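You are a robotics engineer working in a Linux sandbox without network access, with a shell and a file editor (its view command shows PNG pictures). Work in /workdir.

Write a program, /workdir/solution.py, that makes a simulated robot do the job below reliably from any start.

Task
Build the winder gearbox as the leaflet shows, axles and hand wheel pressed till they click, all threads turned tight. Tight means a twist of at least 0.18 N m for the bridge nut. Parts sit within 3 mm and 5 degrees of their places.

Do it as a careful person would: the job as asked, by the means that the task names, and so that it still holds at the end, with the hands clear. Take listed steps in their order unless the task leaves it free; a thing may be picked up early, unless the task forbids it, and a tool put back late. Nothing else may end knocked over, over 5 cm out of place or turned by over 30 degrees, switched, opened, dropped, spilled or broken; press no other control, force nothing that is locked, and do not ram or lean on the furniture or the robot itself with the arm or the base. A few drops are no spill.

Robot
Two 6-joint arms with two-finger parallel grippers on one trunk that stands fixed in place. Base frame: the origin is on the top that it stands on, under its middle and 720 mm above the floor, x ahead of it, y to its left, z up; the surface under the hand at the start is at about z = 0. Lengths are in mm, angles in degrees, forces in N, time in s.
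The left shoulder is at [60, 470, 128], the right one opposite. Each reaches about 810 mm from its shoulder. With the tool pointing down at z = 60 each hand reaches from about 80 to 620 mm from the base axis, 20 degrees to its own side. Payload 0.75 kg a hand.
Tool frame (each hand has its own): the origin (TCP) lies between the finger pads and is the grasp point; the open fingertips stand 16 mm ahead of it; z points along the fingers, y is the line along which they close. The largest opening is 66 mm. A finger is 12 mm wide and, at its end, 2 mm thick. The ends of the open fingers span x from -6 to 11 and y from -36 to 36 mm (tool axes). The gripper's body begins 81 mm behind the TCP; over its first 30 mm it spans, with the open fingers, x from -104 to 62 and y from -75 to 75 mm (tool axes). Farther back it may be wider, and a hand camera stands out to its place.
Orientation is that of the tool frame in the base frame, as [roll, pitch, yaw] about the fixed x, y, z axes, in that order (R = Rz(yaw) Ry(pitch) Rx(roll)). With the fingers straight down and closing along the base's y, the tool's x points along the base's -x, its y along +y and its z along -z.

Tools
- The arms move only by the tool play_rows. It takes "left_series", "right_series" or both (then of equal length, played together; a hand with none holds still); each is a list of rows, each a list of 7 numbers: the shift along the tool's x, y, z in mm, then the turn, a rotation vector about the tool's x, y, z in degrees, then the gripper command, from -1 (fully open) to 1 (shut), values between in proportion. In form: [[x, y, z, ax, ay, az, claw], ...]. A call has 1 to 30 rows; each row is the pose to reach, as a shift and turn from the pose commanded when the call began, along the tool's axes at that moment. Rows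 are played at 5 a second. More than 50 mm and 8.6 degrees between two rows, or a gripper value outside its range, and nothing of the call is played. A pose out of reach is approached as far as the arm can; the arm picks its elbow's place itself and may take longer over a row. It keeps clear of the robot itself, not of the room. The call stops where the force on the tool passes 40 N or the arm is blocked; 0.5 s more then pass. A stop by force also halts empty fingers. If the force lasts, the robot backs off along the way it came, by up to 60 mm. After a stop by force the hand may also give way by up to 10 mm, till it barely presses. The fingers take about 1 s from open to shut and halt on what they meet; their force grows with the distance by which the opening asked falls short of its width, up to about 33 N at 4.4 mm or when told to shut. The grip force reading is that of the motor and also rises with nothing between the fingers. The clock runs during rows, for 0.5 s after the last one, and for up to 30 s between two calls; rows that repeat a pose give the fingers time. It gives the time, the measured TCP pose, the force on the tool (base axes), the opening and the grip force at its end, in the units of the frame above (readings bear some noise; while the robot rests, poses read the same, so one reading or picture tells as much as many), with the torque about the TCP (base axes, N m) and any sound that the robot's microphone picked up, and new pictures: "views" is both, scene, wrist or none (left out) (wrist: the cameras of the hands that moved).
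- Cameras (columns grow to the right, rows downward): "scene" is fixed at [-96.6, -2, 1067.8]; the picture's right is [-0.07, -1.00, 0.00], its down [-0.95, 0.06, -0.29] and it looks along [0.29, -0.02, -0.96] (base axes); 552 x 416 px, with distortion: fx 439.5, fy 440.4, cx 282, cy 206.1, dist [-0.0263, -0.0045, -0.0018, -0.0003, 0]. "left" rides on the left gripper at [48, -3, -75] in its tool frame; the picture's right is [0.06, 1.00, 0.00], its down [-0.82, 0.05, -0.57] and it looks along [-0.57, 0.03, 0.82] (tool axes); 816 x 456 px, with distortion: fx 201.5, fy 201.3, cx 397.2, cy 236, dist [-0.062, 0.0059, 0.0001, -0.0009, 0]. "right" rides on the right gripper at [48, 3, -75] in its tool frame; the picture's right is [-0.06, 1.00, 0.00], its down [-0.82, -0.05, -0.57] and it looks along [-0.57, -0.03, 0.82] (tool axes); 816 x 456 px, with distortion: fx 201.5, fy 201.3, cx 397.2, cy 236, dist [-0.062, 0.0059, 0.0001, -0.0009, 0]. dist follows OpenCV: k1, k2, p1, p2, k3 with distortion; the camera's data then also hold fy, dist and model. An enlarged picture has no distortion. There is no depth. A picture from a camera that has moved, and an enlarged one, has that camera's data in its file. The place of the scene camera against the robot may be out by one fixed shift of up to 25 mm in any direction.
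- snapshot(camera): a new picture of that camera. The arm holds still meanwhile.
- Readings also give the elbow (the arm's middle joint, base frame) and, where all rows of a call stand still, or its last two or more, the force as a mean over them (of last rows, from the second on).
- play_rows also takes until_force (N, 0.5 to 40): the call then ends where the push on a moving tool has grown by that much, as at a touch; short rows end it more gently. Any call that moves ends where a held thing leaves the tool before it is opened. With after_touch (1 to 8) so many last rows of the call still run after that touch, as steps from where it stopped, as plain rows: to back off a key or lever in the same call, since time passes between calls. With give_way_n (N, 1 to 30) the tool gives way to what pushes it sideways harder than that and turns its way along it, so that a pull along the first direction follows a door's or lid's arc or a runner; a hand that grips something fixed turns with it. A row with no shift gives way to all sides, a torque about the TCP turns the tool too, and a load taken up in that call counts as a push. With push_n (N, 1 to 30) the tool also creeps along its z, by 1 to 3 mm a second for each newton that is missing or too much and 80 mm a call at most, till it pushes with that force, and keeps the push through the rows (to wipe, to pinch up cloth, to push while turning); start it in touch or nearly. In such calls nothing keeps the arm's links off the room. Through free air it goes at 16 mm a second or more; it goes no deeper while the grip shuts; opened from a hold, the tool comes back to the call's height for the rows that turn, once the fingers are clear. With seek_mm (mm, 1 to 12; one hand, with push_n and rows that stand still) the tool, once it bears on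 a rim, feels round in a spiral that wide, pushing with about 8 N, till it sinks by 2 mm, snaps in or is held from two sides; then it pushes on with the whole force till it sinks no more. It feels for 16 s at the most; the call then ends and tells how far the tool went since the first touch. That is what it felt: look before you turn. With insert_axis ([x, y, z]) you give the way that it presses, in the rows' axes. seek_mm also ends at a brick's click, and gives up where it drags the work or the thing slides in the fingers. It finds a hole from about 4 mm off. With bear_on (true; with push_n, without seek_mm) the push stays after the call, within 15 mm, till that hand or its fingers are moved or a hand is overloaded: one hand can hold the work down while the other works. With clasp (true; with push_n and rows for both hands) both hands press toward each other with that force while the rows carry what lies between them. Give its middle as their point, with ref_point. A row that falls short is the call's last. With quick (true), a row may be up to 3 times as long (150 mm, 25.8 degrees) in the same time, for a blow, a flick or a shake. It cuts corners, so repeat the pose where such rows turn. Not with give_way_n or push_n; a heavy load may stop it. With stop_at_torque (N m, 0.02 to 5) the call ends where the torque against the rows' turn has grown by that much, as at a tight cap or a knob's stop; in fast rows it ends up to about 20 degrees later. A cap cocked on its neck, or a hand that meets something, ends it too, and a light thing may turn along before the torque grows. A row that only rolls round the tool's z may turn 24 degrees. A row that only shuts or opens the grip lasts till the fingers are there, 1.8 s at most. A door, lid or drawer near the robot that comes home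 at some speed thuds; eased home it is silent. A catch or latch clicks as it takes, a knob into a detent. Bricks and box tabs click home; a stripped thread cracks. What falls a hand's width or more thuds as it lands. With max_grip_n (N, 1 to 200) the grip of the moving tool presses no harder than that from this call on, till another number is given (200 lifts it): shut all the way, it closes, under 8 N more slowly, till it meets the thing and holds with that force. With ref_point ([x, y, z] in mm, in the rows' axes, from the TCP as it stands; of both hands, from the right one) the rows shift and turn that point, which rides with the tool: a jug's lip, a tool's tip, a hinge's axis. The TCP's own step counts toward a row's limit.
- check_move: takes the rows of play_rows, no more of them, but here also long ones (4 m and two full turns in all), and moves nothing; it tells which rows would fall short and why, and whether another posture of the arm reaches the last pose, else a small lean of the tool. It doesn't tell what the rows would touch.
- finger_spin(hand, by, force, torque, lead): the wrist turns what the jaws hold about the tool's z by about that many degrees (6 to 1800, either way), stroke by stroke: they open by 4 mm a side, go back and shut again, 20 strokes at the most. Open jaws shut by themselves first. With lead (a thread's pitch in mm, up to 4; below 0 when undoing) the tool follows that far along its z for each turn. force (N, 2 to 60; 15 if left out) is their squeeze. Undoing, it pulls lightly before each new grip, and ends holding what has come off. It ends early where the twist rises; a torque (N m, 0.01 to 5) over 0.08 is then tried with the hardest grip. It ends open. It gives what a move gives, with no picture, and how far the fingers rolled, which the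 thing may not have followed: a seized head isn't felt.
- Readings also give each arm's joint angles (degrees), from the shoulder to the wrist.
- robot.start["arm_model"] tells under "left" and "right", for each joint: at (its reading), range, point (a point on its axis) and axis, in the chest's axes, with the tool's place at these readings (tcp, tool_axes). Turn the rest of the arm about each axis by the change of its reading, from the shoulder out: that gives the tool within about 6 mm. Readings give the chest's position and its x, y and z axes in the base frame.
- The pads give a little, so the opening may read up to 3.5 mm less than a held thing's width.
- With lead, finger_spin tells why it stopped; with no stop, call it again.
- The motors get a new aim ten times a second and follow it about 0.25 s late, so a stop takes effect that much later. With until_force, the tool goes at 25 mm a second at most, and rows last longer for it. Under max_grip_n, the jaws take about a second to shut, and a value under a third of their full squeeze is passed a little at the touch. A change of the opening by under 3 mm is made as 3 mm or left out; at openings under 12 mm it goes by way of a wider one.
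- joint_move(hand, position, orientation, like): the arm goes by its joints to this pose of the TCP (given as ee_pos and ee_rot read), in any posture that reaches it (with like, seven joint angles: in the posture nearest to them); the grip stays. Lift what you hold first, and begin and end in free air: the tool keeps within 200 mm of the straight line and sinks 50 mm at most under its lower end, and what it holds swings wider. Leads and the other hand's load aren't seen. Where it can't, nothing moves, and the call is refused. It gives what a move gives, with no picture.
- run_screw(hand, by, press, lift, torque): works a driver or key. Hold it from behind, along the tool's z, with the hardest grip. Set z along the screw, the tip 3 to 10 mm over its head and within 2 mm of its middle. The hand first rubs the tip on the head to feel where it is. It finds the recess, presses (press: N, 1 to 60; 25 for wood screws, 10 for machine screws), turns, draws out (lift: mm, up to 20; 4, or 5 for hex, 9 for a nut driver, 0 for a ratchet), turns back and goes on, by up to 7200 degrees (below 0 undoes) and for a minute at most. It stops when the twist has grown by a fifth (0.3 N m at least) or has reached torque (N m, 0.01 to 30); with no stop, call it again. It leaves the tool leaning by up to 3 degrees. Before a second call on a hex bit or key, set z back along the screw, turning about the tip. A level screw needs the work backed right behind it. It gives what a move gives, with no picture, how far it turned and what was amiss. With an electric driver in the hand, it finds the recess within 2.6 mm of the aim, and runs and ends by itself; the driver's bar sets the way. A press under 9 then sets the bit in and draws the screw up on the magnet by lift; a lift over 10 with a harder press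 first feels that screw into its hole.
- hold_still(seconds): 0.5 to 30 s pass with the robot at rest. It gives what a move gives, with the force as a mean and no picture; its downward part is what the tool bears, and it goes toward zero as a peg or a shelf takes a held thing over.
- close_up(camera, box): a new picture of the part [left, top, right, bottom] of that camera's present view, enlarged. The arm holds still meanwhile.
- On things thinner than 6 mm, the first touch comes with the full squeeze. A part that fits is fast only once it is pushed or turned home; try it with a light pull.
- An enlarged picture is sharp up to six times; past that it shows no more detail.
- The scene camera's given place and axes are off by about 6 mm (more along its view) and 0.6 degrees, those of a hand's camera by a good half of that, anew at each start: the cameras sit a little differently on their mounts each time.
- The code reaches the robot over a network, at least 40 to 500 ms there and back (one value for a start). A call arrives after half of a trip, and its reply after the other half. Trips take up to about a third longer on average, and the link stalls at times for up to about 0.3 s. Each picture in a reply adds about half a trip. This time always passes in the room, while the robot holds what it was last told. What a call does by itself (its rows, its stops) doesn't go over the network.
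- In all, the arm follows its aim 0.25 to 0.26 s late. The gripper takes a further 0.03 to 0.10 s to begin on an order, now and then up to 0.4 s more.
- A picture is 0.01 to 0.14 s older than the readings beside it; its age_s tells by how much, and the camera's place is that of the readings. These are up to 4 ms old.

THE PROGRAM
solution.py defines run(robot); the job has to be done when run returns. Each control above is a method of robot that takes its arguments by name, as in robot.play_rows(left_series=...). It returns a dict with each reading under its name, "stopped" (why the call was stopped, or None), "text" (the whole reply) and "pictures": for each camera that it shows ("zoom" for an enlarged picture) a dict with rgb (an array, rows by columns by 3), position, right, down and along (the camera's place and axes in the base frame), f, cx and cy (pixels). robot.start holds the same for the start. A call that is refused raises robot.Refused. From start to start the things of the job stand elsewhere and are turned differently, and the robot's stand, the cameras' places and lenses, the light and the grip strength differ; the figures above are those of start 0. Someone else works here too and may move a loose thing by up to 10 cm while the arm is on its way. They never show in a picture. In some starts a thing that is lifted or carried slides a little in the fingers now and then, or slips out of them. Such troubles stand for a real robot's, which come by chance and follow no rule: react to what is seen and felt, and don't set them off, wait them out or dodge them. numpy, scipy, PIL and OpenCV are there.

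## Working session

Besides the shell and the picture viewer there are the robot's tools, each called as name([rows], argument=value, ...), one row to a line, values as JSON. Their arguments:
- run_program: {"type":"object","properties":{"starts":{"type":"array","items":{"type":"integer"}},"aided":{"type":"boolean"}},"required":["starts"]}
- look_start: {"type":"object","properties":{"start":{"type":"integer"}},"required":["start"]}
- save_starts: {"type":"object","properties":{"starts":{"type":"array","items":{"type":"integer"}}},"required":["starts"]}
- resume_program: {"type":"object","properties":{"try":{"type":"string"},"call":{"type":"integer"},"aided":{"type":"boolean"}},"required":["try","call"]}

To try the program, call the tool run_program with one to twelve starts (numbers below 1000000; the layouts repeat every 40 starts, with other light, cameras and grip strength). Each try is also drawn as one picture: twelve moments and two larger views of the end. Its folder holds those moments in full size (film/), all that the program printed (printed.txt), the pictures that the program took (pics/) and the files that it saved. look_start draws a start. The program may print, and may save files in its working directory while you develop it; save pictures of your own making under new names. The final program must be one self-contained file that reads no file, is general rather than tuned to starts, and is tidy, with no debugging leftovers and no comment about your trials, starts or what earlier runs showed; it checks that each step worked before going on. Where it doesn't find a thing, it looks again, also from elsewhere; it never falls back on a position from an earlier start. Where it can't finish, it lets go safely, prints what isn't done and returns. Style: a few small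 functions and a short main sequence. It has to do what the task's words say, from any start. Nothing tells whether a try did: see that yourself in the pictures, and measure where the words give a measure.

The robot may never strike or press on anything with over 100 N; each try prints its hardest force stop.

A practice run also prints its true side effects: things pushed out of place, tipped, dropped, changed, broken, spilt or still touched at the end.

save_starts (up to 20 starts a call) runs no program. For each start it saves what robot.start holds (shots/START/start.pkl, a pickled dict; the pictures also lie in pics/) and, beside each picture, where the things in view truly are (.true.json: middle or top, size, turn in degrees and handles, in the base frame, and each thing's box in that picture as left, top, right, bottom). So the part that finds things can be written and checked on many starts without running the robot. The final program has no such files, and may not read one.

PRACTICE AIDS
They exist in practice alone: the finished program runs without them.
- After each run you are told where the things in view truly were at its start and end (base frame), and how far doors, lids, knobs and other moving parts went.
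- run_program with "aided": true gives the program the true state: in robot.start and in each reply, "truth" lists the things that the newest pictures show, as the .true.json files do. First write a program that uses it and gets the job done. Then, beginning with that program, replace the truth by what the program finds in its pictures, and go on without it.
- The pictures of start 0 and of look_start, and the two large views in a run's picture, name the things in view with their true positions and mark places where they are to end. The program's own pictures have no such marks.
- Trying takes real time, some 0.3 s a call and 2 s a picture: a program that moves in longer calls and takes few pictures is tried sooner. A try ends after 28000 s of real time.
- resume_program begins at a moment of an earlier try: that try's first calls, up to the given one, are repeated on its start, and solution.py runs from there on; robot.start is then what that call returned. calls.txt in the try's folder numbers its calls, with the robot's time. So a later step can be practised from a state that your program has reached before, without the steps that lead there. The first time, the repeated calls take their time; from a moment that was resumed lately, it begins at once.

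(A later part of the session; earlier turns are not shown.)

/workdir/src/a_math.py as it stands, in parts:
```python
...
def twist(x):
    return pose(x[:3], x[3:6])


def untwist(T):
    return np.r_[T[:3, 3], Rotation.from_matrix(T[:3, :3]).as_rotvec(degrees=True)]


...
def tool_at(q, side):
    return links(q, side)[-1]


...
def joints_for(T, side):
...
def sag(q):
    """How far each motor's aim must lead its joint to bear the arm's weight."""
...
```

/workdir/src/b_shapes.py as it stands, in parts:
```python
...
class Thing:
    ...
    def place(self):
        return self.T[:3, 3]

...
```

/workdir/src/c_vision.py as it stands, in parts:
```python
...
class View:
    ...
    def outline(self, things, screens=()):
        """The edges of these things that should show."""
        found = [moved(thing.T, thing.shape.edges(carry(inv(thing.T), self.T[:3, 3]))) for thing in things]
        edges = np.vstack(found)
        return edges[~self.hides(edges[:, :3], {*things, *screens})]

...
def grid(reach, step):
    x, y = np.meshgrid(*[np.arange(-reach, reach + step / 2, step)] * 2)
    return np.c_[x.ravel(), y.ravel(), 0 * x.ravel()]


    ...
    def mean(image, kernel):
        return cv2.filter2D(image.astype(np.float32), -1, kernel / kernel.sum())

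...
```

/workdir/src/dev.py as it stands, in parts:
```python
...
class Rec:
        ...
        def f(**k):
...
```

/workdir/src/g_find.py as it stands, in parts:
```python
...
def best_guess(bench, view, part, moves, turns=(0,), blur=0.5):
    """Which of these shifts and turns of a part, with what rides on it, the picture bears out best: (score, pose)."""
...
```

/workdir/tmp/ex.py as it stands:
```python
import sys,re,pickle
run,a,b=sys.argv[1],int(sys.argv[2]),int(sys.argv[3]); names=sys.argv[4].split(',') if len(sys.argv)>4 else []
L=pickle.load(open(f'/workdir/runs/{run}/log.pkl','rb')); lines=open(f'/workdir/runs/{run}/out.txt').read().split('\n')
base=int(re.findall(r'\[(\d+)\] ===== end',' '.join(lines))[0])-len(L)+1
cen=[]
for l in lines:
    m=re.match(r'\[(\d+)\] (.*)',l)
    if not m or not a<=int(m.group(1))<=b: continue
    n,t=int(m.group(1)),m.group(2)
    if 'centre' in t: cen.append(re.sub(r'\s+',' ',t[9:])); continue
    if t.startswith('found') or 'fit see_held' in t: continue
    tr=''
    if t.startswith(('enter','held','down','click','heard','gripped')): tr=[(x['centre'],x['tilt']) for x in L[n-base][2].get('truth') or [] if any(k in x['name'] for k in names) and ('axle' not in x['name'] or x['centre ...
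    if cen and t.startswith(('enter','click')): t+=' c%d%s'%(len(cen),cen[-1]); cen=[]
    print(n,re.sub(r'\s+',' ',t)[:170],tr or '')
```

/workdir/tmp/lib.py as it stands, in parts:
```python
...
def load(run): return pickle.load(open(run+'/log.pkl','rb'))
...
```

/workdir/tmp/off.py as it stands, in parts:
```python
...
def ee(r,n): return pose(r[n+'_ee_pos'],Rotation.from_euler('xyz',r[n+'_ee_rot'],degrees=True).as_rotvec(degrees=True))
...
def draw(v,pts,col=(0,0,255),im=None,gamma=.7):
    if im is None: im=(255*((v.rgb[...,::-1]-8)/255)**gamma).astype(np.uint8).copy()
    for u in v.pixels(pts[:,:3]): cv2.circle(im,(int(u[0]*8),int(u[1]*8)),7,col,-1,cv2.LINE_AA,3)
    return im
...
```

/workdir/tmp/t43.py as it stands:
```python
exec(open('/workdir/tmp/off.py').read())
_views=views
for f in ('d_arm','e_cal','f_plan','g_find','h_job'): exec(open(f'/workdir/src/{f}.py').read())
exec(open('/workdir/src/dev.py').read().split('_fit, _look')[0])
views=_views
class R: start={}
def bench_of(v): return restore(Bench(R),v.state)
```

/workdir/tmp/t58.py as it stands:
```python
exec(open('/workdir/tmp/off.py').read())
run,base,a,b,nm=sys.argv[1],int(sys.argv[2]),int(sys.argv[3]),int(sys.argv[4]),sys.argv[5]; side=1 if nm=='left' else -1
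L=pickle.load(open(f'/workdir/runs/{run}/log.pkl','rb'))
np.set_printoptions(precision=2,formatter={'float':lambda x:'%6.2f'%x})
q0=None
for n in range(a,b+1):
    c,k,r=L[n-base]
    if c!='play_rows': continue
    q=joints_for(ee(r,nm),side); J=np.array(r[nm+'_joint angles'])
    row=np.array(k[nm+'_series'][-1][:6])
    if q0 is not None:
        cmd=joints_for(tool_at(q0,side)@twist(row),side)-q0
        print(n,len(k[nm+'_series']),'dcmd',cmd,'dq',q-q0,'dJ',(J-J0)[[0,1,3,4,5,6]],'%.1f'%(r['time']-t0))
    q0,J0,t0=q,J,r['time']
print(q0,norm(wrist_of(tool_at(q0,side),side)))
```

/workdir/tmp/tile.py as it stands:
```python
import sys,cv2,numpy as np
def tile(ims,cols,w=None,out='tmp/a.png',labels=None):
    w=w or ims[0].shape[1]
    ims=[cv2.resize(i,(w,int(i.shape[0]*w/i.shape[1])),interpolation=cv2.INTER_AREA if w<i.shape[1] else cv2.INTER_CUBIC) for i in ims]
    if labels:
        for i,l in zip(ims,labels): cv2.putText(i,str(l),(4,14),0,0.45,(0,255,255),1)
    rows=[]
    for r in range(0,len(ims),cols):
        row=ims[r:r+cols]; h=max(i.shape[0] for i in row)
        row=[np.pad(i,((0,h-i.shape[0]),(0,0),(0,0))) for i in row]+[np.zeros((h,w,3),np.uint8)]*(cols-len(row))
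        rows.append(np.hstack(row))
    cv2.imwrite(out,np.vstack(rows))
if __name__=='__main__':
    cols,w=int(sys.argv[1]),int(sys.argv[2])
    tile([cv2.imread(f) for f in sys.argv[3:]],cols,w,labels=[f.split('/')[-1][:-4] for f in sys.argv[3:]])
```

```bash
cd /workdir; cat > tmp/t61.py <<'EOF'
exec(open('/workdir/tmp/t43.py').read())
import sys
for run in sys.argv[1:]:
    V=list(views(run)); last=None; out=[]
    for i,v in enumerate(V):
        if v.who=='tour' and i>8:
            b=bench_of(v); n=len(v.outline([b.bed]))
            if n>150:
                s,T=best_guess(b,v,b.bed,grid(8,1)); out.append('%d:%d/%.2f'%(v.n,n,s))
        elif out:
            b=bench_of(v); p=bench_of(V[i-1]); print(run,' '.join(out),'| moved',untwist(inv(p.bed.T)@b.bed.T)[[0,1,2,5]]); out=[]
EOF
python3 tmp/t61.py 048_start2 048_start5 048_start8 048_start7; grep -h calibrated runs/048*/out.txt;  R=runs/048_start2; python3 tmp/tile.py 2 800 $R/m080_see_bed.jpg $R/m609_see_bed.jpg runs/048_start5/m562_see_bed.jpg runs/048_start5/m652_see_bed.jpg
```

```text
048_start2 35:611/0.86 37:308/0.34 39:611/0.34 41:359/0.88 46:611/0.83 48:421/0.34 50:613/0.25 52:403/0.84 | moved [ 56.13 -41.11   0.    -3.  ]
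[44] calibrated 9 [-0.48 -0.29 -0.2  -2.68 -3.94 -1.14] [-1.82 -0.51  0.66  0.12  1.67 -1.62] [314.46 -35.37   0.    -0.    -0.   -92.77]
[32] calibrated 10 [ 0.82 -0.33  0.54 -1.5  -1.26 -0.78] [-2.06 -0.4  -0.    4.49  0.58  2.04] [296.66   3.01   0.     0.     0.   -88.48]
[45] calibrated 6 [-3.59  5.79 -5.28  4.11 -9.35  8.11] [19.42  1.39 -1.87 -3.36  1.12 -3.83] [ 185.96 -195.27    0.      0.      0.    130.28]
[32] calibrated 9 [ 2.15 -0.69  0.45 -3.15  1.11 -0.02] [ 0.59  0.05 -0.11 -0.12 -2.54  0.75] [268.59  -5.33   0.     0.     0.    86.48]
[32] calibrated 10 [-1.02 -0.21  0.12 -0.73 -0.96 -2.02] [ 0.19  0.21 -0.04 -2.95  3.83  2.81] [ 270.72   17.51    0.     -0.     -0.   -103.27]
[33] calibrated 10 [ 1.33  0.19 -0.38 -3.68 -0.85  3.47] [ 0.25 -0.3  -0.06 -1.14 -0.99  3.46] [187.14  42.28   0.     0.     0.    89.83]
[44] calibrated 8 [-0.51  0.29 -0.52  2.28  1.67  1.63] [ 1.16 -0.24  0.8  -0.83 -2.78  1.6 ] [312.09 -96.12   0.    -0.    -0.   -94.64]
[32] calibrated 10 [ 1.44 -0.33  0.38 -2.07  0.4   1.54] [-0.38 -0.24 -0.48  1.92 -0.63 -0.26] [290.57 -11.65   0.    -0.    -0.   -90.72]Traceback (most recent call last):
  File "/workdir/tmp/t61.py", line 9, in <module>
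    s,T=best_guess(b,v,b.bed,grid(8,1)); out.append('%d:%d/%.2f'%(v.n,n,s))
        ~~~~~~~~~~^^^^^^^^^^^^^^^^^^^^^
  File "<string>", line 14, in best_guess
  File "<string>", line 161, in place
  File "<string>", line 146, in T
  File "<string>", line 44, in T
  File "<string>", line 39, in q
  File "<string>", line 35, in reading
KeyError: 'left_ee_rot'
```

View /workdir/tmp/a.png

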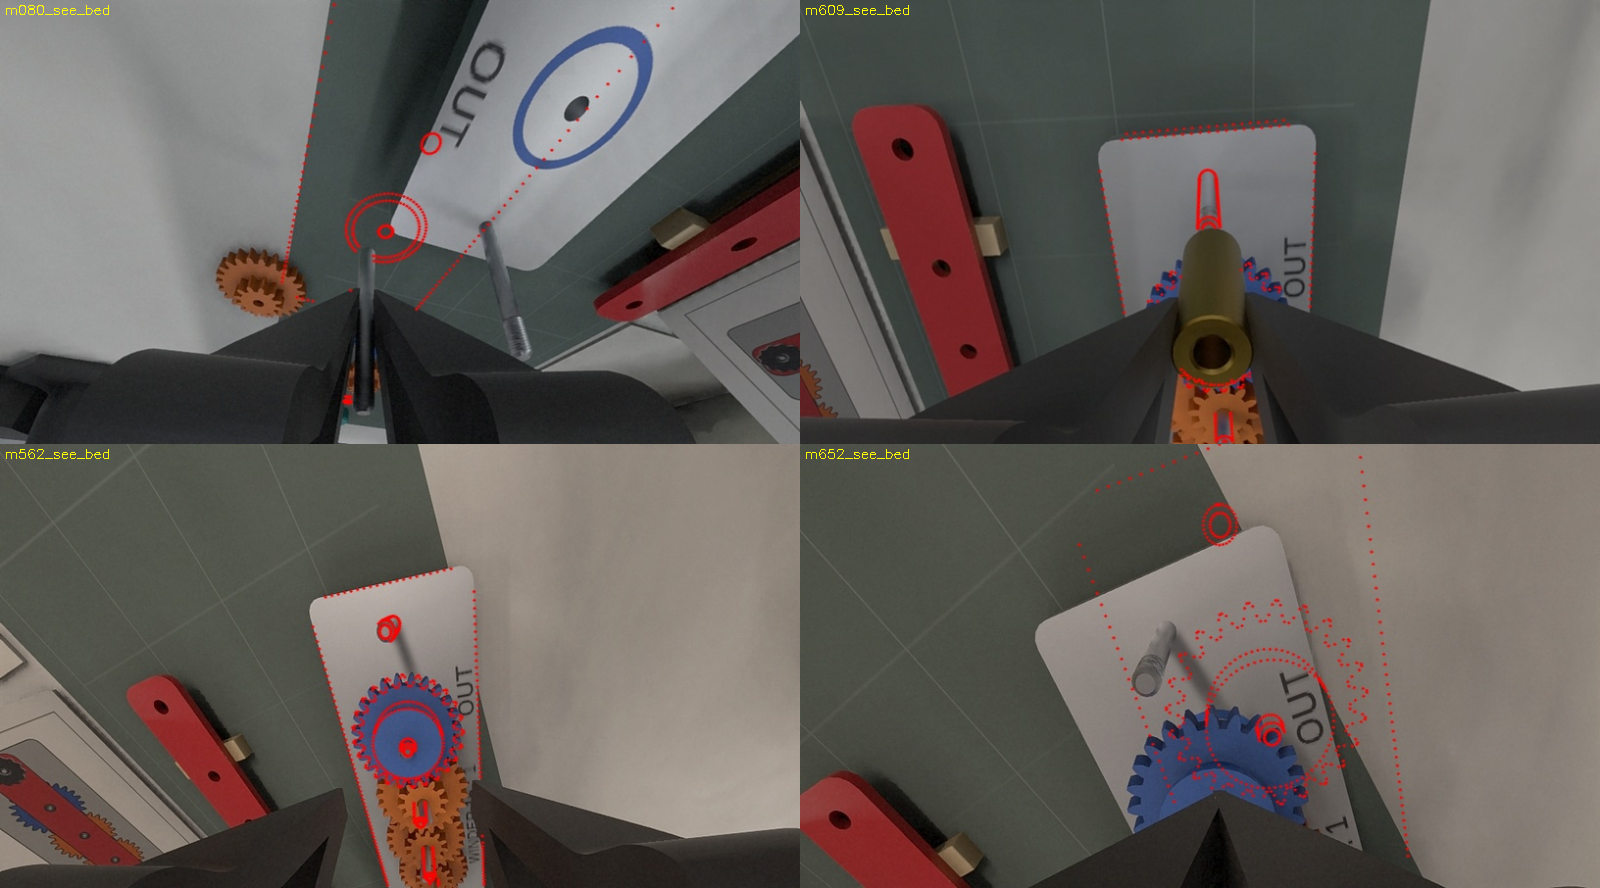

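```bash
cd /workdir; head -40 runs/048_start3/out.txt | cut -c1-160; cat > tmp/t62.py <<'EOF'
exec(open('/workdir/tmp/t43.py').read())
import sys
V=[v for v in views(sys.argv[1]) if v.n<=int(sys.argv[2]) and v.who!='find_fingers']; fs=[]
for v in V:
    b=bench_of(v); im=draw(v,v.outline([b.bed]) if b.bed.place[2]>-10 else np.zeros((0,3))); f='/workdir/tmp/c%d.jpg'%v.n; cv2.imwrite(f,im); fs.append(f)
print(*fs)
EOF
python3 tmp/tile.py 4 480 $(python3 tmp/t62.py 048_start3 45)
```

```text
[5] rings -0.00
[7] rings 0.43
[9] rings -0.71
[11] rings -1.48
[13] rings 0.22
[16] rings 0.58
[19]   fit find_fingers 124 0.99 [-0.15 -0.05  1.58 -0.03]
[20] rings 0.51
[22] rings 0.22
[25] rings 0.67
[27] rings -1.25
[30] rings 0.27
[34]   fit find_fingers 124 1.00 [ 0.18 -0.49  0.67 -0.26]
[35] rings 0.64
[37] rings 0.61
[40] rings 0.63
[42] rings 0.52
[45] rings 0.69
[45] calibrated 6 [-3.59  5.79 -5.28  4.11 -9.35  8.11] [19.42  1.39 -1.87 -3.36  1.12 -3.83] [ 185.96 -195.27    0.      0.      0.    130.28]
[67] found double gear 0.16 [ 132.83 -292.89    0.  ] 11.25
[69]   fit locate 317 0.08 [-0.28 -0.11 -0.01 -0.2 ]
[69] found double gear 0.13 [ 117.75 -298.      0.  ] 3.75
[71]   fit locate 317 0.32 [-0.1   0.32  0.57 -0.4 ]
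[73]   fit locate 317 0.15 [ 0.01 -0.25 -0.04  0.71]
[73] found double gear 0.10 [ 309.3  -237.53    0.  ] 11.25
[75]   fit locate 317 0.56 [-0.13  0.26  0.69  0.03]
[77]   fit locate 317 0.30 [-0.39  0.33 -0.17  0.21]
[77] confirm [ 309.38 -226.54   -8.77]
[77] found output gear 0.13 [ 368.76 -310.23    0.  ] 0.00
[79]   fit locate 288 0.09 [ 0.07  0.15 -0.03 -0.73]
[79] found output gear 0.13 [ 349.9  -314.03    0.  ] 3.75
[81]   fit locate 290 0.33 [ 0.26 -0.17  0.3  -1.34]
[83]   fit locate 319 0.20 [-0.16  0.56  0.07  0.56]
[83] found output gear 0.11 [ 316.12 -324.1     0.  ] 0.00
[85]   fit locate 288 0.09 [ 0.01 -0.32 -0.01  0.71]
[85] found input gear 0.16 [ 363.2  -385.23    0.  ] 0.00
[87]   fit locate 355 0.10 [-0.42  0.08  0.03  0.2 ]
[87] found input gear 0.14 [ 331.02 -392.4     0.  ] 15.00
[89]   fit locate 385 0.19 [ 0.35  0.2   0.02 -0.5 ]
[89] found pillar 0.16 [413.43 314.59   0.  ] 0.00
```

View /workdir/tmp/a.png

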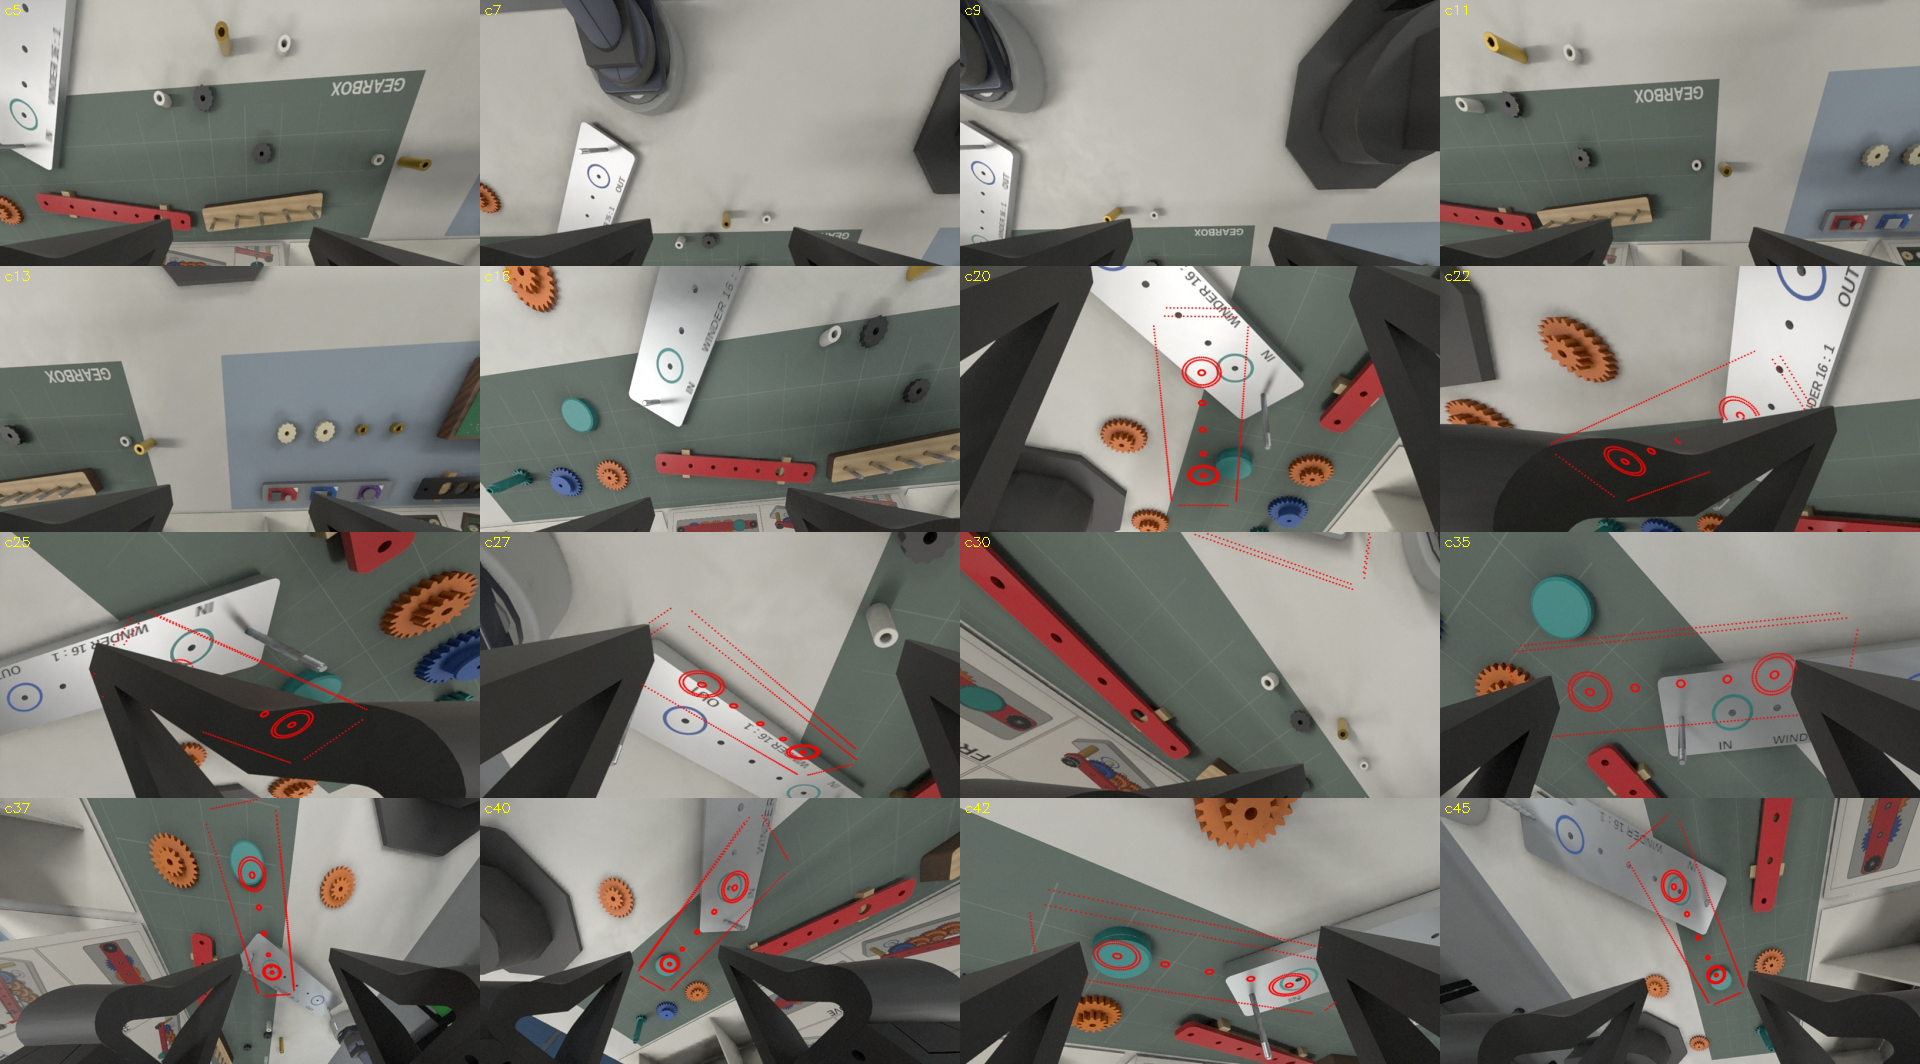

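```bash
cd /workdir; python3 tmp/ex.py 048_start5 67 170 axle | grep -v "fit \|confirm\| ease" | cut -c1-150 | awk '/ bear /{c++; if(c%3) next} {print}'; echo;  python3 tmp/ex.py 048_start7 273 375 axle,spacer | grep -v "fit \|confirm\| ease\| bear " | cut -c1-210
```

```text
67 ===== Step(name='axle', x=72.7, z=6.0, entry=16.0) t 167.70 
67 move axle [395.7 340.56 6. ] 4.21 left (24, 135, 105) True 
73 gripped 4.50 [ 0.03 0.94 26.77] 
75 ===== held t 183.20 
78 held 0.55 0.75 [-0.07 0.02 0.03] [-3.56 0.11 0.63] [([262.0, -50.0, 69.0], 0)]
78  bed 0.94 
80 enter [-0.03 0.14 8.92 -0.4 -0.03] F [-3.2, 6.6, 3.7] w 4.50 c1[ 0.05 -0.11] [([261.0, -47.0, 48.0], 0)]
81 coax [ 0.98 1.1 7.61 -0.15 -0.47] F [1.1, -2.3, 4.7] w 4.50 
82 coax [ 1.3 0.95 5.46 -0.01 -0.75] F [0.8, -2.2, 3.7] w 4.50 
83 down [ 1.13 1.2 1.63 0.41 -0.12] F [1.8, -1.8, 3.6] w 4.50 [([261.0, -48.0, 41.0], 1)]
86  bear 7.94 [ 0. 0.15 -0.37 0.06 0.62 0.05] [-1.2, 4.0, 5.7] [-0.41, -0.16, -0.02] [-1.2 3.52 24.38] 
89  bear 14.36 [-0.14 0.14 -0.29 0.56 0.69 -0.34] [1.8, -3.6, 14.6] [-0.25, -0.1, -0.05] [-1.6 5.41 23.65] 
89 click 0 14.36 [1.8, -3.6, 14.6] [-1.6 5.41 23.65] [([260.0, -46.0, 39.0], 6)]
93  bed 0.83 
93 seated 0.52 
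93 ===== click t 209.60 
93 press axle 72.70 right 240 
96  bed 0.66 
102  bear 2.18 [0.01 0.17 0.02 0.01 0.01 0.11] [-0.9, -4.2, 2.2] [-0.01, -0.11, -0.03] [-0.86 -0.8 -7.17] 
105  bear 4.24 [-0.08 0.14 0.02 0.1 -0.26 -0.03] [0.9, 0.5, 4.9] [-0.16, 0.03, -0.04] [ 2.13 -1.3 -13.85] 
108  bear 1.72 [-0.04 0.1 -0.01 0. -0.1 0.06] [-0.7, -2.8, 1.8] [-0.16, -0.02, -0.02] [ 4.52 -5.45 -24.03] 
111  bear 4.62 [-0.03 0.49 -0.12 -0.08 0.03 0.01] [-1.3, -3.3, 2.1] [-0.03, 0.1, 0.02] [ 5.28 -6.81 -33.11] 
114  bear 2.78 [-0.06 0.24 0.06 0.01 -0.11 0.03] [-2.6, -5.0, 2.5] [-0.15, -0.03, 0.01] [ 5.26 -8.44 -41.33] 
117  bear 3.06 [-0.02 0.34 -0.09 -0.1 -0.05 0.01] [-1.7, -4.9, 1.1] [0.15, 0.02, 0.06] [ 5.67 -10.3 -49.89] 
120  bear 4.79 [ 0. 0.01 0.01 0. -0.01 -0. ] [-0.6, -2.0, 8.9] [-0.18, 0.18, 0.04] [ 6.06 -10.16 -54.01] 
123  bear 14.45 [ 0. 0.01 0.01 0. -0.01 -0. ] [-0.7, -2.3, 17.5] [-0.29, 0.18, 0.04] [ 6.06 -10.06 -54.31] 
126  bear 23.93 [ 0.05 0. 0.01 -0.11 -0.01 -0. ] [-2.3, -6.9, 25.1] [-0.04, 0.23, 0.06] [ 5.68 -10.12 -54.5 ] 
127 click 0 27.24 [-0.2, 1.5, 30.9] [ 5.68 -10.02 -54.5 ] c1[-0.58 0.13] [([259.0, -47.0, 39.0], 5)]
127 pressed [ 0.18 -7.94 55.14] 
129 press axle 72.70 right 240 
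131  bed 0.66 
137  bear 6.23 [-0.02 0.59 0.1 0.05 0.11 -0.03] [-2.4, -4.6, 0.9] [0.14, -0.06, -0.03] [-0.78 -1.82 -4.31] 
140  bear 4.71 [-0.07 0.25 0.04 -0.1 -0.29 -0.05] [-0.5, -1.4, 4.9] [-0.15, 0.01, -0.02] [ 0.98 -2.48 -11.82] 
143  bear 4.58 [-0.01 0.25 -0. -0.31 -0.13 -0. ] [-0.7, -4.4, 4.0] [0.02, 0.05, 0.06] [ 4.06 -5.75 -20.16] 
146  bear 2.25 [ 0.02 0.21 0.01 -0.1 -0.12 0.05] [-2.1, -5.2, 2.2] [-0.09, 0.07, 0.05] [ 5.24 -7.12 -30.52] 
149  bear 2.30 [ 0.01 0.04 -0.04 -0.01 -0.3 0.11] [0.4, -0.5, 3.2] [-0.09, 0.1, -0.01] [ 5.96 -7.45 -37.36] 
152  bear 1.79 [ 0.02 0.08 0.07 -0. -0.25 0.02] [-0.8, -2.7, 2.6] [-0.09, 0.13, 0.05] [ 6.54 -8.58 -46.57] 
155  bear 4.39 [-0.06 0.22 0.03 0.01 -0.15 -0.06] [-0.1, -3.3, 5.4] [0.06, 0.07, 0.05] [ 7.51 -8.46 -54.15] 
158  bear 12.02 [ 0.01 -0. 0.02 0. -0.02 0.11] [-1.9, -4.1, 14.9] [0.0, 0.18, 0.12] [ 7.46 -8.37 -54.33] 
161  bear 21.75 [ 0. 0.01 0.01 0. -0.01 -0. ] [2.1, 2.2, 27.2] [-0.41, 0.44, 0.1] [ 7.47 -8.27 -54.63] 
163 click 0 28.10 [-1.8, -4.2, 32.0] [ 7.33 -8.07 -54.81] c2[-0.17 -0.16] [([259.0, -46.0, 39.0], 6)]
163 pressed [-1.34 -8.03 55.29] 
165 TROUBLE loose 
165 ===== Step(name='axle', x=36.35, z=6.0, entry=16.0) t 309.00 
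165 move axle [400.21 188.63 6. ] 3.33 left (-8, 45, 210) True 

273  bed 0.81 
273 seated 0.81 
273 ===== Step(name='short spacer', x=0, z=16, entry=70) t 500.60 
273 move short spacer [182.91 23.5 -0.03] 0.36 right (0, 255, 270) True 
280 gripped 12.20 [0.29 2.39 5.56] [([185.0, 21.0, 4.0], 0), ([119.0, -95.0, 9.0], 0), ([233.0, -70.0, 13.0], 0)]
282 ===== held t 520.20 
285 held 0.71 0.71 [ 0.01 -0.02 -0. ] [-0.04 0.03 -0.15] [([310.0, -102.0, 91.0], 0), ([119.0, -95.0, 9.0], 0), ([233.0, -70.0, 13.0], 0)]
285  bed 0.69 
289 heard: pop [([313.0, -99.0, 70.0], 1), ([119.0, -95.0, 9.0], 0), ([233.0, -70.0, 13.0], 0)]
289 enter [ 0.71 0.23 50.08 -0.47 0.44] F [0.9, 1.0, 4.1] w 12.20 c3[0.01 0.54] [([313.0, -99.0, 70.0], 1), ([119.0, -95.0, 9.0], 0), ([233.0, -70.0, 13.0], 0)]
290 down [-0.5 0.14 0.5 -0.07 0.27] F [0.8, -0.9, 5.9] w 12.20 [([312.0, -100.0, 21.0], 0), ([119.0, -95.0, 9.0], 0), ([233.0, -70.0, 13.0], 0)]
294  bed 0.56 
294 seated 0.72 
294 ===== click t 538.60 
294 press axle 0.00 right 240 
296  bed 0.64 
326 click 0 26.62 [1.1, 5.3, 33.1] [ 8.65 -15.54 -54.63] c3[-0.29 0.33] [([312.0, -100.0, 20.0], 0), ([119.0, -95.0, 9.0], 0), ([233.0, -70.0, 13.0], 0)]
326 pressed [ 4.51 -12.8 55.82] 
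328 press axle 0.00 right 240 
330  bed 0.67 
359 click 0 26.77 [-4.9, -5.3, 30.3] [ 7.3 -20.19 -54.02] c1[0.01 0.55] [([312.0, -101.0, 20.0], 0), ([119.0, -95.0, 9.0], 0), ([233.0, -70.0, 13.0], 0)]
359 pressed [ 6.85 -14.03 55.99] 
361 press axle 36.35 right 240 
363  bed 0.73 
369 heard: pop [([312.0, -101.0, 21.0], 1), ([119.0, -95.0, 9.0], 0), ([233.0, -70.0, 13.0], 0)]
371 heard: snap [([312.0, -101.0, 21.0], 1), ([119.0, -95.0, 9.0], 0), ([233.0, -70.0, 13.0], 0)]
371 click 1 7.98 [-3.0, -3.0, 7.5] [-2.25 -3.9 -0.41] c3[-0.12 -0.54] [([312.0, -101.0, 21.0], 1), ([119.0, -95.0, 9.0], 0), ([233.0, -70.0, 13.0], 0)]
371 pressed [4.49 0.01 0.57] 
```

```bash
cd /workdir; awk -F'[][]' '($2>=296 && $2<=312) || ($2>=363 && $2<=395)' runs/048_start7/out.txt | grep -v "fit " | sed -E 's/ +/ /g' | cut -c1-150; python3 tmp/t58.py 048_start7 0 297 306 right | cut -c1-200
```

```text
[296] bed 0.64
[298] centre [ 0.3 -0.57]
[299] centre [-0.28 0.86]
[300] centre [-0.29 0.33]
[302] bear 6.09 [ 0.06 0.55 0.09 -0.07 0.06 0.08] [-1.0, -1.9, 3.0] [0.04, 0.0, -0.07] [ 0.12 -0.09 -1. ]
[303] bear 4.13 [-0.04 0.56 -0.13 0.02 0.38 -0.04] [-1.3, -1.9, 2.2] [-0.11, 0.04, -0.03] [-0.39 -1.3 -4.75]
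[304] bear 2.03 [ 0. 0.01 0.02 0. -0.03 -0. ] [-1.1, -0.7, 4.1] [-0.12, 0.06, -0.05] [-0.39 -1.3 -4.95]
[305] bear 5.32 [-0.06 0.23 0.13 -0.14 0.03 0.08] [-1.1, -1.8, 3.4] [-0.05, 0.08, -0.01] [-0.21 -2.72 -7.36]
[306] bear 6.46 [-0.04 0.29 -0.1 -0.13 0. -0.01] [0.2, 1.0, 6.2] [-0.04, 0.11, -0.03] [ 0.59 -2.97 -9.16]
[307] bear 7.00 [-0.05 0.22 0.11 -0.12 -0.24 -0.02] [1.1, 0.2, 6.2] [-0.01, 0.08, -0.02] [ 1.3 -3.4 -11.45]
[308] bear 8.23 [-0.18 0.11 0.58 -0.11 -0.6 0.05] [1.7, 1.6, 6.7] [-0.04, 0.12, -0.02] [ 2.12 -5.35 -15.14]
[309] bear 10.56 [-0.29 0.69 0.2 -0.19 -0.1 -0.03] [3.0, 2.2, 6.7] [0.01, 0.13, 0.02] [ 3.56 -8.38 -21.46]
[310] bear 7.19 [-0.19 0.49 0.19 -0.16 -0.19 -0.04] [-1.4, -3.2, 4.0] [0.16, -0.02, 0.02] [ 4.64 -10.42 -26.17]
[311] bear 5.79 [-0.1 0.32 0.03 -0.13 -0.06 0.04] [0.7, 1.1, 5.5] [-0.01, 0.12, -0.02] [ 5.43 -11.5 -28.77]
[312] bear 6.10 [-0.17 0.46 0.27 -0.04 -0.43 -0.05] [0.9, 1.3, 3.7] [-0.05, 0.1, -0.02] [ 6.19 -12.89 -33.66]
[363] bed 0.73
[365] centre [-0.24 -0.76]
[366] centre [-0.06 -0.61]
[367] centre [-0.12 -0.54]
[369] heard: pop
[369] bear 3.67 [-0.01 0.24 0.09 -0.01 0.47 -0. ] [-3.5, -5.9, 1.8] [0.08, -0.04, 0.02] [-2.03 -3.65 -0.4 ]
[370] bear 4.73 [ 0.03 0.04 -0.04 -0.04 0.3 0.05] [-4.4, -4.8, 4.1] [0.09, -0.08, -0.04] [-2.66 -4.34 -0.42]
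[371] heard: snap
[371] bear 7.98 [-0.02 0.04 -0.06 0.01 -0.07 -0.02] [-3.0, -3.0, 7.5] [0.2, -0.1, 0.01] [-2.25 -3.9 -0.41]
[371] click 1 7.98 [-3.0, -3.0, 7.5] [-2.25 -3.9 -0.41]
[371] pressed [4.49 0.01 0.57]
[372] ease [-0.01 -0.78 -0.06 0.04 0.54 -0.02] [1.4, 0.9, -4.9] [-2.87 -4.63 5.58]
[374] centre [-0.03 -0.57]
[376] heard: pop
[376] bear 4.81 [ 0.04 0.36 -0. -0.07 0.14 0.07] [-2.2, -2.4, 3.3] [0.09, -0.06, 0.03] [-0.71 -1.67 -0.61]
[377] bear 4.65 [ 0.02 0.1 -0.14 -0.04 0.34 0.04] [-3.5, -5.8, 4.9] [0.13, -0.05, 0.03] [-1.04 -2.14 -0.63]
[378] heard: snap
[378] bear 7.29 [-0.02 0.01 -0.03 0.03 -0.18 -0.03] [-3.1, -4.2, 7.4] [0.18, -0.11, 0.01] [-0.53 -1.49 -0.62]
[378] click 1 7.29 [-3.1, -4.2, 7.4] [-0.53 -1.49 -0.62]
[378] pressed [ 1.54 -0.28 0.64]
[379] heard: pop
[379] ease [-0.02 -1.35 -0.05 -0.03 0.08 -0.02] [2.4, 3.9, -3.6] [ 0.42 -0.63 9.45]
[381] centre [-0.32 -0.84]
[382] centre [-0.03 -0.33]
[384] bear 5.38 [-0.01 0.45 -0. 0.02 0.16 -0.02] [-0.1, -0.9, 2.5] [0.1, -0.05, -0.02] [-0.59 -1.92 -0.8 ]
[385] heard: snap
[385] bear 4.33 [ 0.01 -0.02 0.01 0. 0.01 0.01] [-3.8, -4.9, 5.4] [0.11, -0.12, 0.01] [-0.69 -1.92 -0.7 ]
[385] click 1 4.33 [-3.8, -4.9, 5.4] [-0.69 -1.92 -0.7 ]
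[385] pressed [ 2. -0.36 0.72]
[386] ease [-0. -1.02 0.04 0.01 0.17 -0.01] [1.8, 3.4, -4.4] [-0.63 -1.81 6.53]
[387] press axle -36.35 right 240
[389] bed 0.55
[391] centre [ 0.27 -0.89]
[392] centre [0.46 0.27]
[394] bear 4.18 [-0.01 0.3 0.13 -0.03 0.06 -0. ] [-1.6, -1.6, 3.9] [-0.09, 0.02, 0.03] [ 0.27 -0.35 -0.41]
[395] bear 4.57 [ 0.01 0.02 -0.03 0. 0.01 0.01] [-0.8, -2.3, 6.0] [0.12, -0.07, -0.03] [ 0.26 -0.25 -0.41]
298 5 dcmd [  0.75   0.86   1.66   0.09  -2.51  -0.05] dq [  0.10   0.75   1.71   0.02  -2.55  -0.04] dJ [  0.20   0.70   1.80   0.00  -2.50   0.10] 1.6
299 2 dcmd [ -0.41  -1.02  -0.08   0.23  -0.49  -0.36] dq [  0.05  -0.02   0.01   0.04  -0.39   0.14] dJ [  0.00   0.00   0.00   0.10  -0.50   0.00] 1.0
300 2 dcmd [  0.00   0.00  -0.00   0.00   0.33  -0.00] dq [  0.01  -0.03   0.05  -0.01   0.08   0.01] dJ [  0.00   0.00   0.00   0.00   0.20   0.00] 1.1
301 8 dcmd [  0.05   1.14   0.05  -0.15  -0.38   0.14] dq [ -0.03   0.26  -0.02  -0.12  -0.16  -0.10] dJ [  0.00   0.20   0.00  -0.20  -0.20   0.10] 2.2
302 3 dcmd [ -0.03   0.35   0.42  -0.09  -0.17  -0.10] dq [  0.06   0.55   0.09  -0.07   0.06   0.08] dJ [  0.00   0.60   0.00   0.00   0.10   0.00] 1.2
303 3 dcmd [  0.06   0.35  -0.05  -0.06   0.06   0.08] dq [ -0.04   0.56  -0.13   0.02   0.38  -0.04] dJ [  0.00   0.50   0.10   0.00   0.20   0.00] 1.2
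304 3 dcmd [ -0.04   0.35  -0.27   0.01   0.38  -0.04] dq [  0.00   0.01   0.02   0.00  -0.03  -0.00] dJ [  0.00   0.00   0.00   0.00   0.00   0.00] 1.2
305 3 dcmd [ -0.00   0.35   0.25   0.02  -0.06  -0.00] dq [ -0.06   0.23   0.13  -0.14   0.03   0.08] dJ [ -0.10   0.30  -0.10  -0.10   0.20   0.00] 1.3
306 3 dcmd [ -0.06   0.35   0.21  -0.15   0.02   0.08] dq [ -0.04   0.29  -0.10  -0.13   0.00  -0.01] dJ [  0.00   0.30   0.00  -0.10  -0.20   0.00] 1.2
[ 54.89  23.87  85.62   0.27  74.15  -5.38] 482.95968000413234
```

```bash
cd /workdir; cat > tmp/t63.py <<'EOF'
exec(open('/workdir/tmp/t43.py').read())
np.set_printoptions(precision=2,formatter={'float':lambda x:'%6.2f'%x})
for s in (1,2,4,5,6,7,8):
    G=pickle.load(open(f'/workdir/runs/048_start{s}/gl.pkl','rb'))
    for side in (1,-1):
        g=[x for x in G if x['side']==side and x['rest']>=2 and tool_at(x['q'],side)[2,3]>100]
        if len(g)<12: continue
        res=np.array([x['c']-x['q']-sag(x['q']) for x in g]); mv=np.array([x['q']-x['q0'] for x in g]); Q=np.array([x['q'] for x in g])
        o=[]
        for j in (0,1,2,3,4):
            ok=abs(mv[:,j])>0.3
            if ok.sum()<6 or len(set(np.sign(mv[ok,j])))<2: o.append('      -      '); continue
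            p,n=np.median(res[ok&(mv[:,j]>0),j]),np.median(res[ok&(mv[:,j]<0),j])
            o.append('%5.2f±%4.2f(%.2f)'%((p+n)/2,(p-n)/2,np.std(res[ok,j]-np.where(mv[ok,j]>0,p,n))))
        print(s,'%2d'%side,'%3d'%len(g),*o)
EOF
python3 tmp/t63.py
```

```text
2  1 103 -0.04±0.24(0.08)  0.04±0.64(0.23)  0.07±0.29(0.27)  0.03±0.07(0.14) -0.03±0.03(0.25)
2 -1  28       -        0.07±0.70(0.29)  0.10±0.31(0.22)  0.09±-0.05(0.04) -0.09±0.08(0.15)
4  1  23 -0.03±0.15(0.22)  0.03±0.63(0.21)       -       -0.03±-0.04(0.13)  0.34±0.07(0.22)
5  1  48  0.05±0.25(0.26)  0.24±0.66(0.37) -0.11±0.47(0.46) -0.05±0.05(0.10)  0.01±0.11(0.33)
5 -1  20       -        0.11±0.68(0.32)  0.16±0.41(0.46)       -       -0.09±0.09(0.30)
6  1  44  0.07±0.32(0.25)  0.22±0.47(0.32)  0.20±0.50(0.33)  0.08±0.05(0.18) -0.23±0.18(0.32)
6 -1  19       -        0.10±0.66(0.25) -0.02±0.40(0.25)       -        0.12±0.11(0.19)
7  1  16       -        0.11±0.72(0.19) -0.12±0.50(0.47)       -        0.06±0.07(0.26)
7 -1  46  0.07±0.31(0.13)  0.08±0.64(0.24) -0.11±0.37(0.30)       -        0.08±0.05(0.21)
8  1  37       -        0.05±0.63(0.32)  0.11±0.48(0.26)       -       -0.01±0.17(0.20)
8 -1  57       -       -0.00±0.71(0.20)  0.14±0.46(0.22)       -       -0.12±0.04(0.21)
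```

```bash
cd /workdir; cat > tmp/t64.py <<'EOF'
exec(open('/workdir/tmp/t43.py').read())
import re
R=[]
for s in (1,2,4,5,6,7,8):
    run=f'048_start{s}'; L=pickle.load(open(f'/workdir/runs/{run}/log.pkl','rb')); out=open(f'/workdir/runs/{run}/out.txt').read()
    bears=sorted({int(n) for n in re.findall(r'\[(\d+)\]   bear',out)})
    cen={int(n) for n in re.findall(r'\[(\d+)\]   centre',out)}
    for n in bears:
        if n-1 in bears or not (n-2 in cen or n-3 in cen): continue
        c,k,r=L[n-1]; nm='left' if 'left_series' in k else 'right'; side=1 if nm=='left' else -1
        if len(k[nm+'_series'])!=8: continue
        q0=joints_for(ee(L[n-2][2],nm),side); q=joints_for(ee(r,nm),side)
        cmd=joints_for(tool_at(q0,side)@twist(np.array(k[nm+'_series'][-1][:6])),side)-q0
        R.append(np.r_[cmd,q-q0,s])
R=np.array(R); print(len(R))
for j in (0,2,3,4):
    a,b=np.polyfit(R[:,j],R[:,6+j],1); print(j,'sd cmd %.2f sd dq %.2f mean dq %.2f slope %.2f icpt %.2f resid %.2f'%(R[:,j].std(),R[:,6+j].std(),R[:,6+j].mean(),a,b,(R[:,6+j]-a*R[:,j]-b).std()))
o=np.argsort(R[:,4]); print(R[o][:,[4,10]].round(2).tolist())
EOF
python3 tmp/t64.py
```

```text
71
0 sd cmd 0.12 sd dq 0.03 mean dq 0.00 slope -0.01 icpt 0.00 resid 0.03
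2 sd cmd 0.31 sd dq 0.09 mean dq 0.00 slope 0.02 icpt 0.01 resid 0.09
3 sd cmd 0.16 sd dq 0.08 mean dq -0.02 slope 0.06 icpt -0.02 resid 0.08
4 sd cmd 0.23 sd dq 0.19 mean dq -0.00 slope 0.27 icpt -0.03 resid 0.17
[[-0.47, -0.04], [-0.38, -0.16], [-0.29, -0.08], [-0.27, 0.18], [-0.25, -0.23], [-0.25, 0.03], [-0.24, 0.18], [-0.18, -0.15], [-0.17, 0.09], [-0.16, 0.01], [-0.13, -0.15], [-0.13, -0.02], [-0.09, 0.0], [-0.06, -0.36], [-0.04, -0.18], [-0.03, -0.01], [-0.03, -0.12], [-0.01, -0.4], [-0.01, -0.14], [-0.01, -0.32], [0.0, 0.12], [0.0, -0.23], [0.0, -0.18], [0.02, 0.2], [0.03, 0.16], [0.03, -0.1], [0.04, 0.03], [0.04, -0.03], [0.08, 0.26], [0.08, 0.03], [0.08, -0.04], [0.09, 0.17], [0.09, -0.11], [0.11, -0.14], [0.11, -0.29], [0.12, -0.14], [0.12, 0.07], [0.12, -0.09], [0.12, 0.15], [0.13, 0.16], [0.13, -0.28], [0.14, -0.01], [0.14, -0.08], [0.14, -0.09], [0.15, 0.03], [0.16, 0.02], [0.17, 0.18], [0.19, 0.1], [0.19, -0.15], [0.19, -0.17], [0.21, -0.02], [0.22, 0.05], [0.22, 0.27], [0.23, 0.2], [0.25, -0.34], [0.25, 0.22], [0.26, 0.21], [0.27, 0.07], [0.29, -0.12], [0.31, 0.2], [0.34, -0.26], [0.34, 0.33], [0.38, -0.3], [0.41, 0.19], [0.43, 0.21], [0.48, 0.11], [0.52, 0.19], [0.52, 0.37], [0.53, 0.06], [0.6, 0.46], [0.75, 0.03]]
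```

```bash
cd /workdir; for s in 2 5 6 7 8; do echo start $s; awk '/press hand wheel/{f=1} f' runs/048_start$s/out.txt | grep -v "fit \|=====" | sed -E 's/ +/ /g; s/\[[-0-9., ]*,[-0-9., ]*\] \[[-0-9., ]*,[-0-9., ]*\]//' | cut -c1-100; grep " drop " runs/048_start$s/out.txt | tail -1; done
```

```text
start 2
[1031] press hand wheel -72.70 left 120
[1033] bed 0.87
[1035] centre [-1.03 0.14]
[1036] centre [-0.98 -0.27]
[1037] centre [ 0.45 -0.25]
[1039] bear 5.47 [-0.01 0.34 -0.11 0.12 0.16 0.06]  [ 2.11 -4.18 1.04]
[1040] bear 5.55 [ 0.01 -0.01 0.04 -0. -0.13 0.01]  [ 2.33 -4.4 0.94]
[1041] bear 9.00 [-0.02 0.04 -0.06 0.11 0.12 -0.05]  [ 2.43 -4.16 0.93]
[1042] bear 11.98 [ 0. 0.16 -0.24 0.01 0.28 0. ]  [ 2.5 -4.21 0.83]
[1043] bear 13.77 [-0.01 0.02 -0.03 0. 0.01 -0.01]  [ 2.5 -4.31 0.83]
[1044] bear 16.98 [-0.01 0.02 -0.01 0. -0.01 -0.01]  [ 2.51 -4.41 0.73]
[1045] bear 20.13 [-0.08 -0.01 0.02 0.21 -0.02 0.06]  [ 2.55 -4.37 0.71]
[1046] heard: snap
[1046] bear 23.58 [ 0. 0.02 0.21 0. -0.23 -0. ]  [ 2.45 -4.17 -0.49]
[1046] click 1 23.58 [1.5, -3.1, 26.6] [ 2.45 -4.17 -0.49]
[1046] pressed [-0.81 0.06 0.69]
[1047] ease [-0.06 -0.77 -0.12 0.17 0.19 0. ] [1.6, -1.2, -5.8] [ 2.79 -4.41 6.39]
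[1052] DONE
[1026] drop [-0.16  0.21 12.21 -0.2  -0.13] F [0.8, -1.5, 0.1] w 40.20
start 5
[1062] press hand wheel -72.70 left 120
[1064] bed 0.92
[1066] centre [-0.03 0.14]
[1068] bear 6.96 [-0.05 0.53 -0.1 0.05 0.46 -0.06]  [ 1.67 -1.19 0.68]
[1069] bear 5.13 [ 0. 0.02 -0.04 0. 0.11 0. ]  [ 1.56 -0.96 0.68]
[1070] bear 8.36 [-0. -0.02 0.05 0. -0.03 -0. ]  [ 1.46 -0.86 0.58]
[1071] bear 12.01 [-0.01 0.26 -0.39 0.02 0.53 -0. ]  [ 1.4 -0.76 0.47]
[1072] bear 12.87 [-0.01 0.12 -0.19 0. 0.17 -0.01]  [ 1.48 -1.04 0.47]
[1073] bear 15.13 [ 0.03 0.28 -0.42 -0.09 0.54 -0.04]  [ 1.39 -1.06 0.37]
[1074] bear 15.78 [-0.01 0.04 -0.06 0. 0.12 -0.01]  [ 1.28 -0.93 0.37]
[1075] bear 18.85 [-0. 0.07 -0.09 0. 0.12 -0. ]  [ 1.26 -0.91 0.27]
[1076] bear 21.61 [-0.03 0.08 -0.12 0.11 0.14 0.05]  [ 1.48 -0.87 0.27]
[1077] bear 24.27 [-0.05 0.04 -0.05 0.11 0.11 -0.08]  [ 1.38 -0.73 0.27]
[1078] bear 27.37 [-0.02 0.03 -0.02 -0. -0. -0.02]  [ 1.28 -0.93 0.17]
[1079] heard: snap, pop
[1079] bear 30.56 [ 0.04 0.13 0.04 0.01 -0.07 0.04]  [ 1.57 -0.71 -1.03]
[1079] click 1 30.56 [-1.1, 6.0, 25.6] [ 1.57 -0.71 -1.03]
[1079] pressed [2.61 1. 1.05]
[1080] ease [-0.02 -0.94 -0.23 0.07 0.57 -0.02] [0.7, -0.4, -4.9] [ 1.47 -0.33 7.46]
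[1081] TROUBLE loose
[1085] TROUBLE undone ['clicking every axle and the hand wheel home']
[1057] drop [-0.14  0.24 26.47  0.72  0.  ] F [-2.7, 4.6, -4.4] w 39.80
start 6
[772] press hand wheel -72.70 left 105
[775] bed 0.83
[777] centre [-1.24 0.47]
[778] centre [-0.29 -0.84]
[779] centre [-0.19 0.68]
[780] centre [-0.1 1.09]
[781] centre [-0.39 -0.82]
[782] centre [1.45 0.08]
[783] centre [-0.66 1.57]
[784] centre [-0.48 -0.53]
[787] bear 5.99 [ 0.02 0.5 -0.05 0.06 0.16 0.02]  [ 1.12 -1.81 0.53]
[788] bear 4.74 [-0.01 -0.04 0.06 0.01 -0.13 -0.02]  [ 1.14 -2.04 0.53]
[789] bear 8.02 [0. 0. 0. 0. 0. 0.]  [ 1.14 -2.04 0.53]
[790] bear 11.00 [-0.02 0.23 -0.39 0.08 0.46 -0. ]  [ 1.22 -1.84 0.41]
[791] bear 11.98 [ 0.02 0.02 -0. -0.01 0.08 0.03]  [ 1.3 -1.52 0.21]
[792] heard: snap
[792] bear 14.76 [-0.07 0.13 -0.13 0.09 0.11 -0.08]  [ 1.01 -1.67 -0.32]
[792] click 1 14.76 [0.4, 0.3, 16.4] [ 1.01 -1.67 -0.32]
[792] pressed [2.13 0.53 0.37]
[793] ease [-0.03 -0.76 0.06 -0.06 0.09 -0.01] [1.8, -7.0, -3.5] [ 0.52 -1.65 6.22]
[798] DONE
[767] drop [-0.21 -0.08 13.71  0.91  0.51] F [-1.4, -3.2, -2.1] w 40.70
start 7
[1008] press hand wheel -72.70 right 240
[1010] bed 0.82
[1012] centre [-0.09 -1.57]
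[1013] centre [0.27 0.19]
[1015] bear 3.56 [ 0.02 0.01 0.17 0. -0.27 0.01]  [1.84 3.3 0.44]
[1016] bear 6.49 [ 0. 0. 0.01 0. -0.02 -0. ]  [1.84 3.3 0.34]
[1017] bear 9.45 [0. 0. 0. 0. 0. 0.]  [1.84 3.3 0.34]
[1018] bear 12.43 [ 0.01 -0.03 0.09 -0. 0.04 0.01]  [1.53 2.86 0.13]
[1019] heard: snap
[1019] bear 15.64 [ 0.01 0.01 0.13 0. -0.15 0.01]  [ 1.43 2.86 -0.67]
[1019] click 1 15.64 [4.4, 6.9, 18.8] [ 1.43 2.86 -0.67]
[1019] pressed [0.85 0.19 0.84]
[1020] ease [-0.02 -1.05 0.34 0.03 -0.28 -0.02] [5.6, 9.1, -1.4] [1.57 3.02 7.11]
[1025] TROUBLE undone ['clicking every axle and the hand wheel home']
[1003] drop [-0.1  -0.34 10.66 -0.79  0.05] F [3.8, 5.5, 1.8] w 40.20
start 8
[1005] press hand wheel -72.70 left 120
[1007] bed 0.91
[1009] centre [-0.51 0.33]
[1010] centre [ 0.19 -0.44]
[1012] bear 4.02 [ 0.01 0.24 -0.02 -0.22 0.08 0.07]  [ 1.02 -3.94 1.83]
[1013] bear 5.06 [ 0.03 0.13 -0.06 -0.01 0.13 0.04]  [ 1.08 -3.6 1.04]
[1014] bear 7.11 [ 0.01 0.01 -0. -0. 0.09 0.01]  [ 0.96 -3.28 0.95]
[1015] bear 10.28 [ 0.01 0.19 -0.3 -0.01 0.41 0.02]  [ 0.9 -3.11 0.88]
[1016] bear 11.77 [0. 0. 0. 0. 0. 0.]  [ 0.9 -3.11 0.88]
[1017] bear 15.04 [-0.02 0.13 -0.16 -0.01 0.22 0.09]  [ 0.66 -3.07 0.6 ]
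[1018] heard: snap
[1018] bear 17.10 [ 0.02 0.13 -0.06 -0.1 0.03 -0.05]  [ 0.53 -3.27 -0.18]
[1018] click 1 17.10 [-3.5, 6.3, 14.8] [ 0.53 -3.27 -0.18]
[1018] pressed [ 0.92 -1.19 0.29]
[1019] ease [-0.01 -0.96 -0.15 0.12 0.32 0.06] [1.8, -5.1, -3.3] [ 0.86 -3.24 8.52]
[1024] DONE
[1000] drop [-0.14 -0.2  25.68  0.6   0.24] F [1.4, -0.2, -3.0] w 40.50
```

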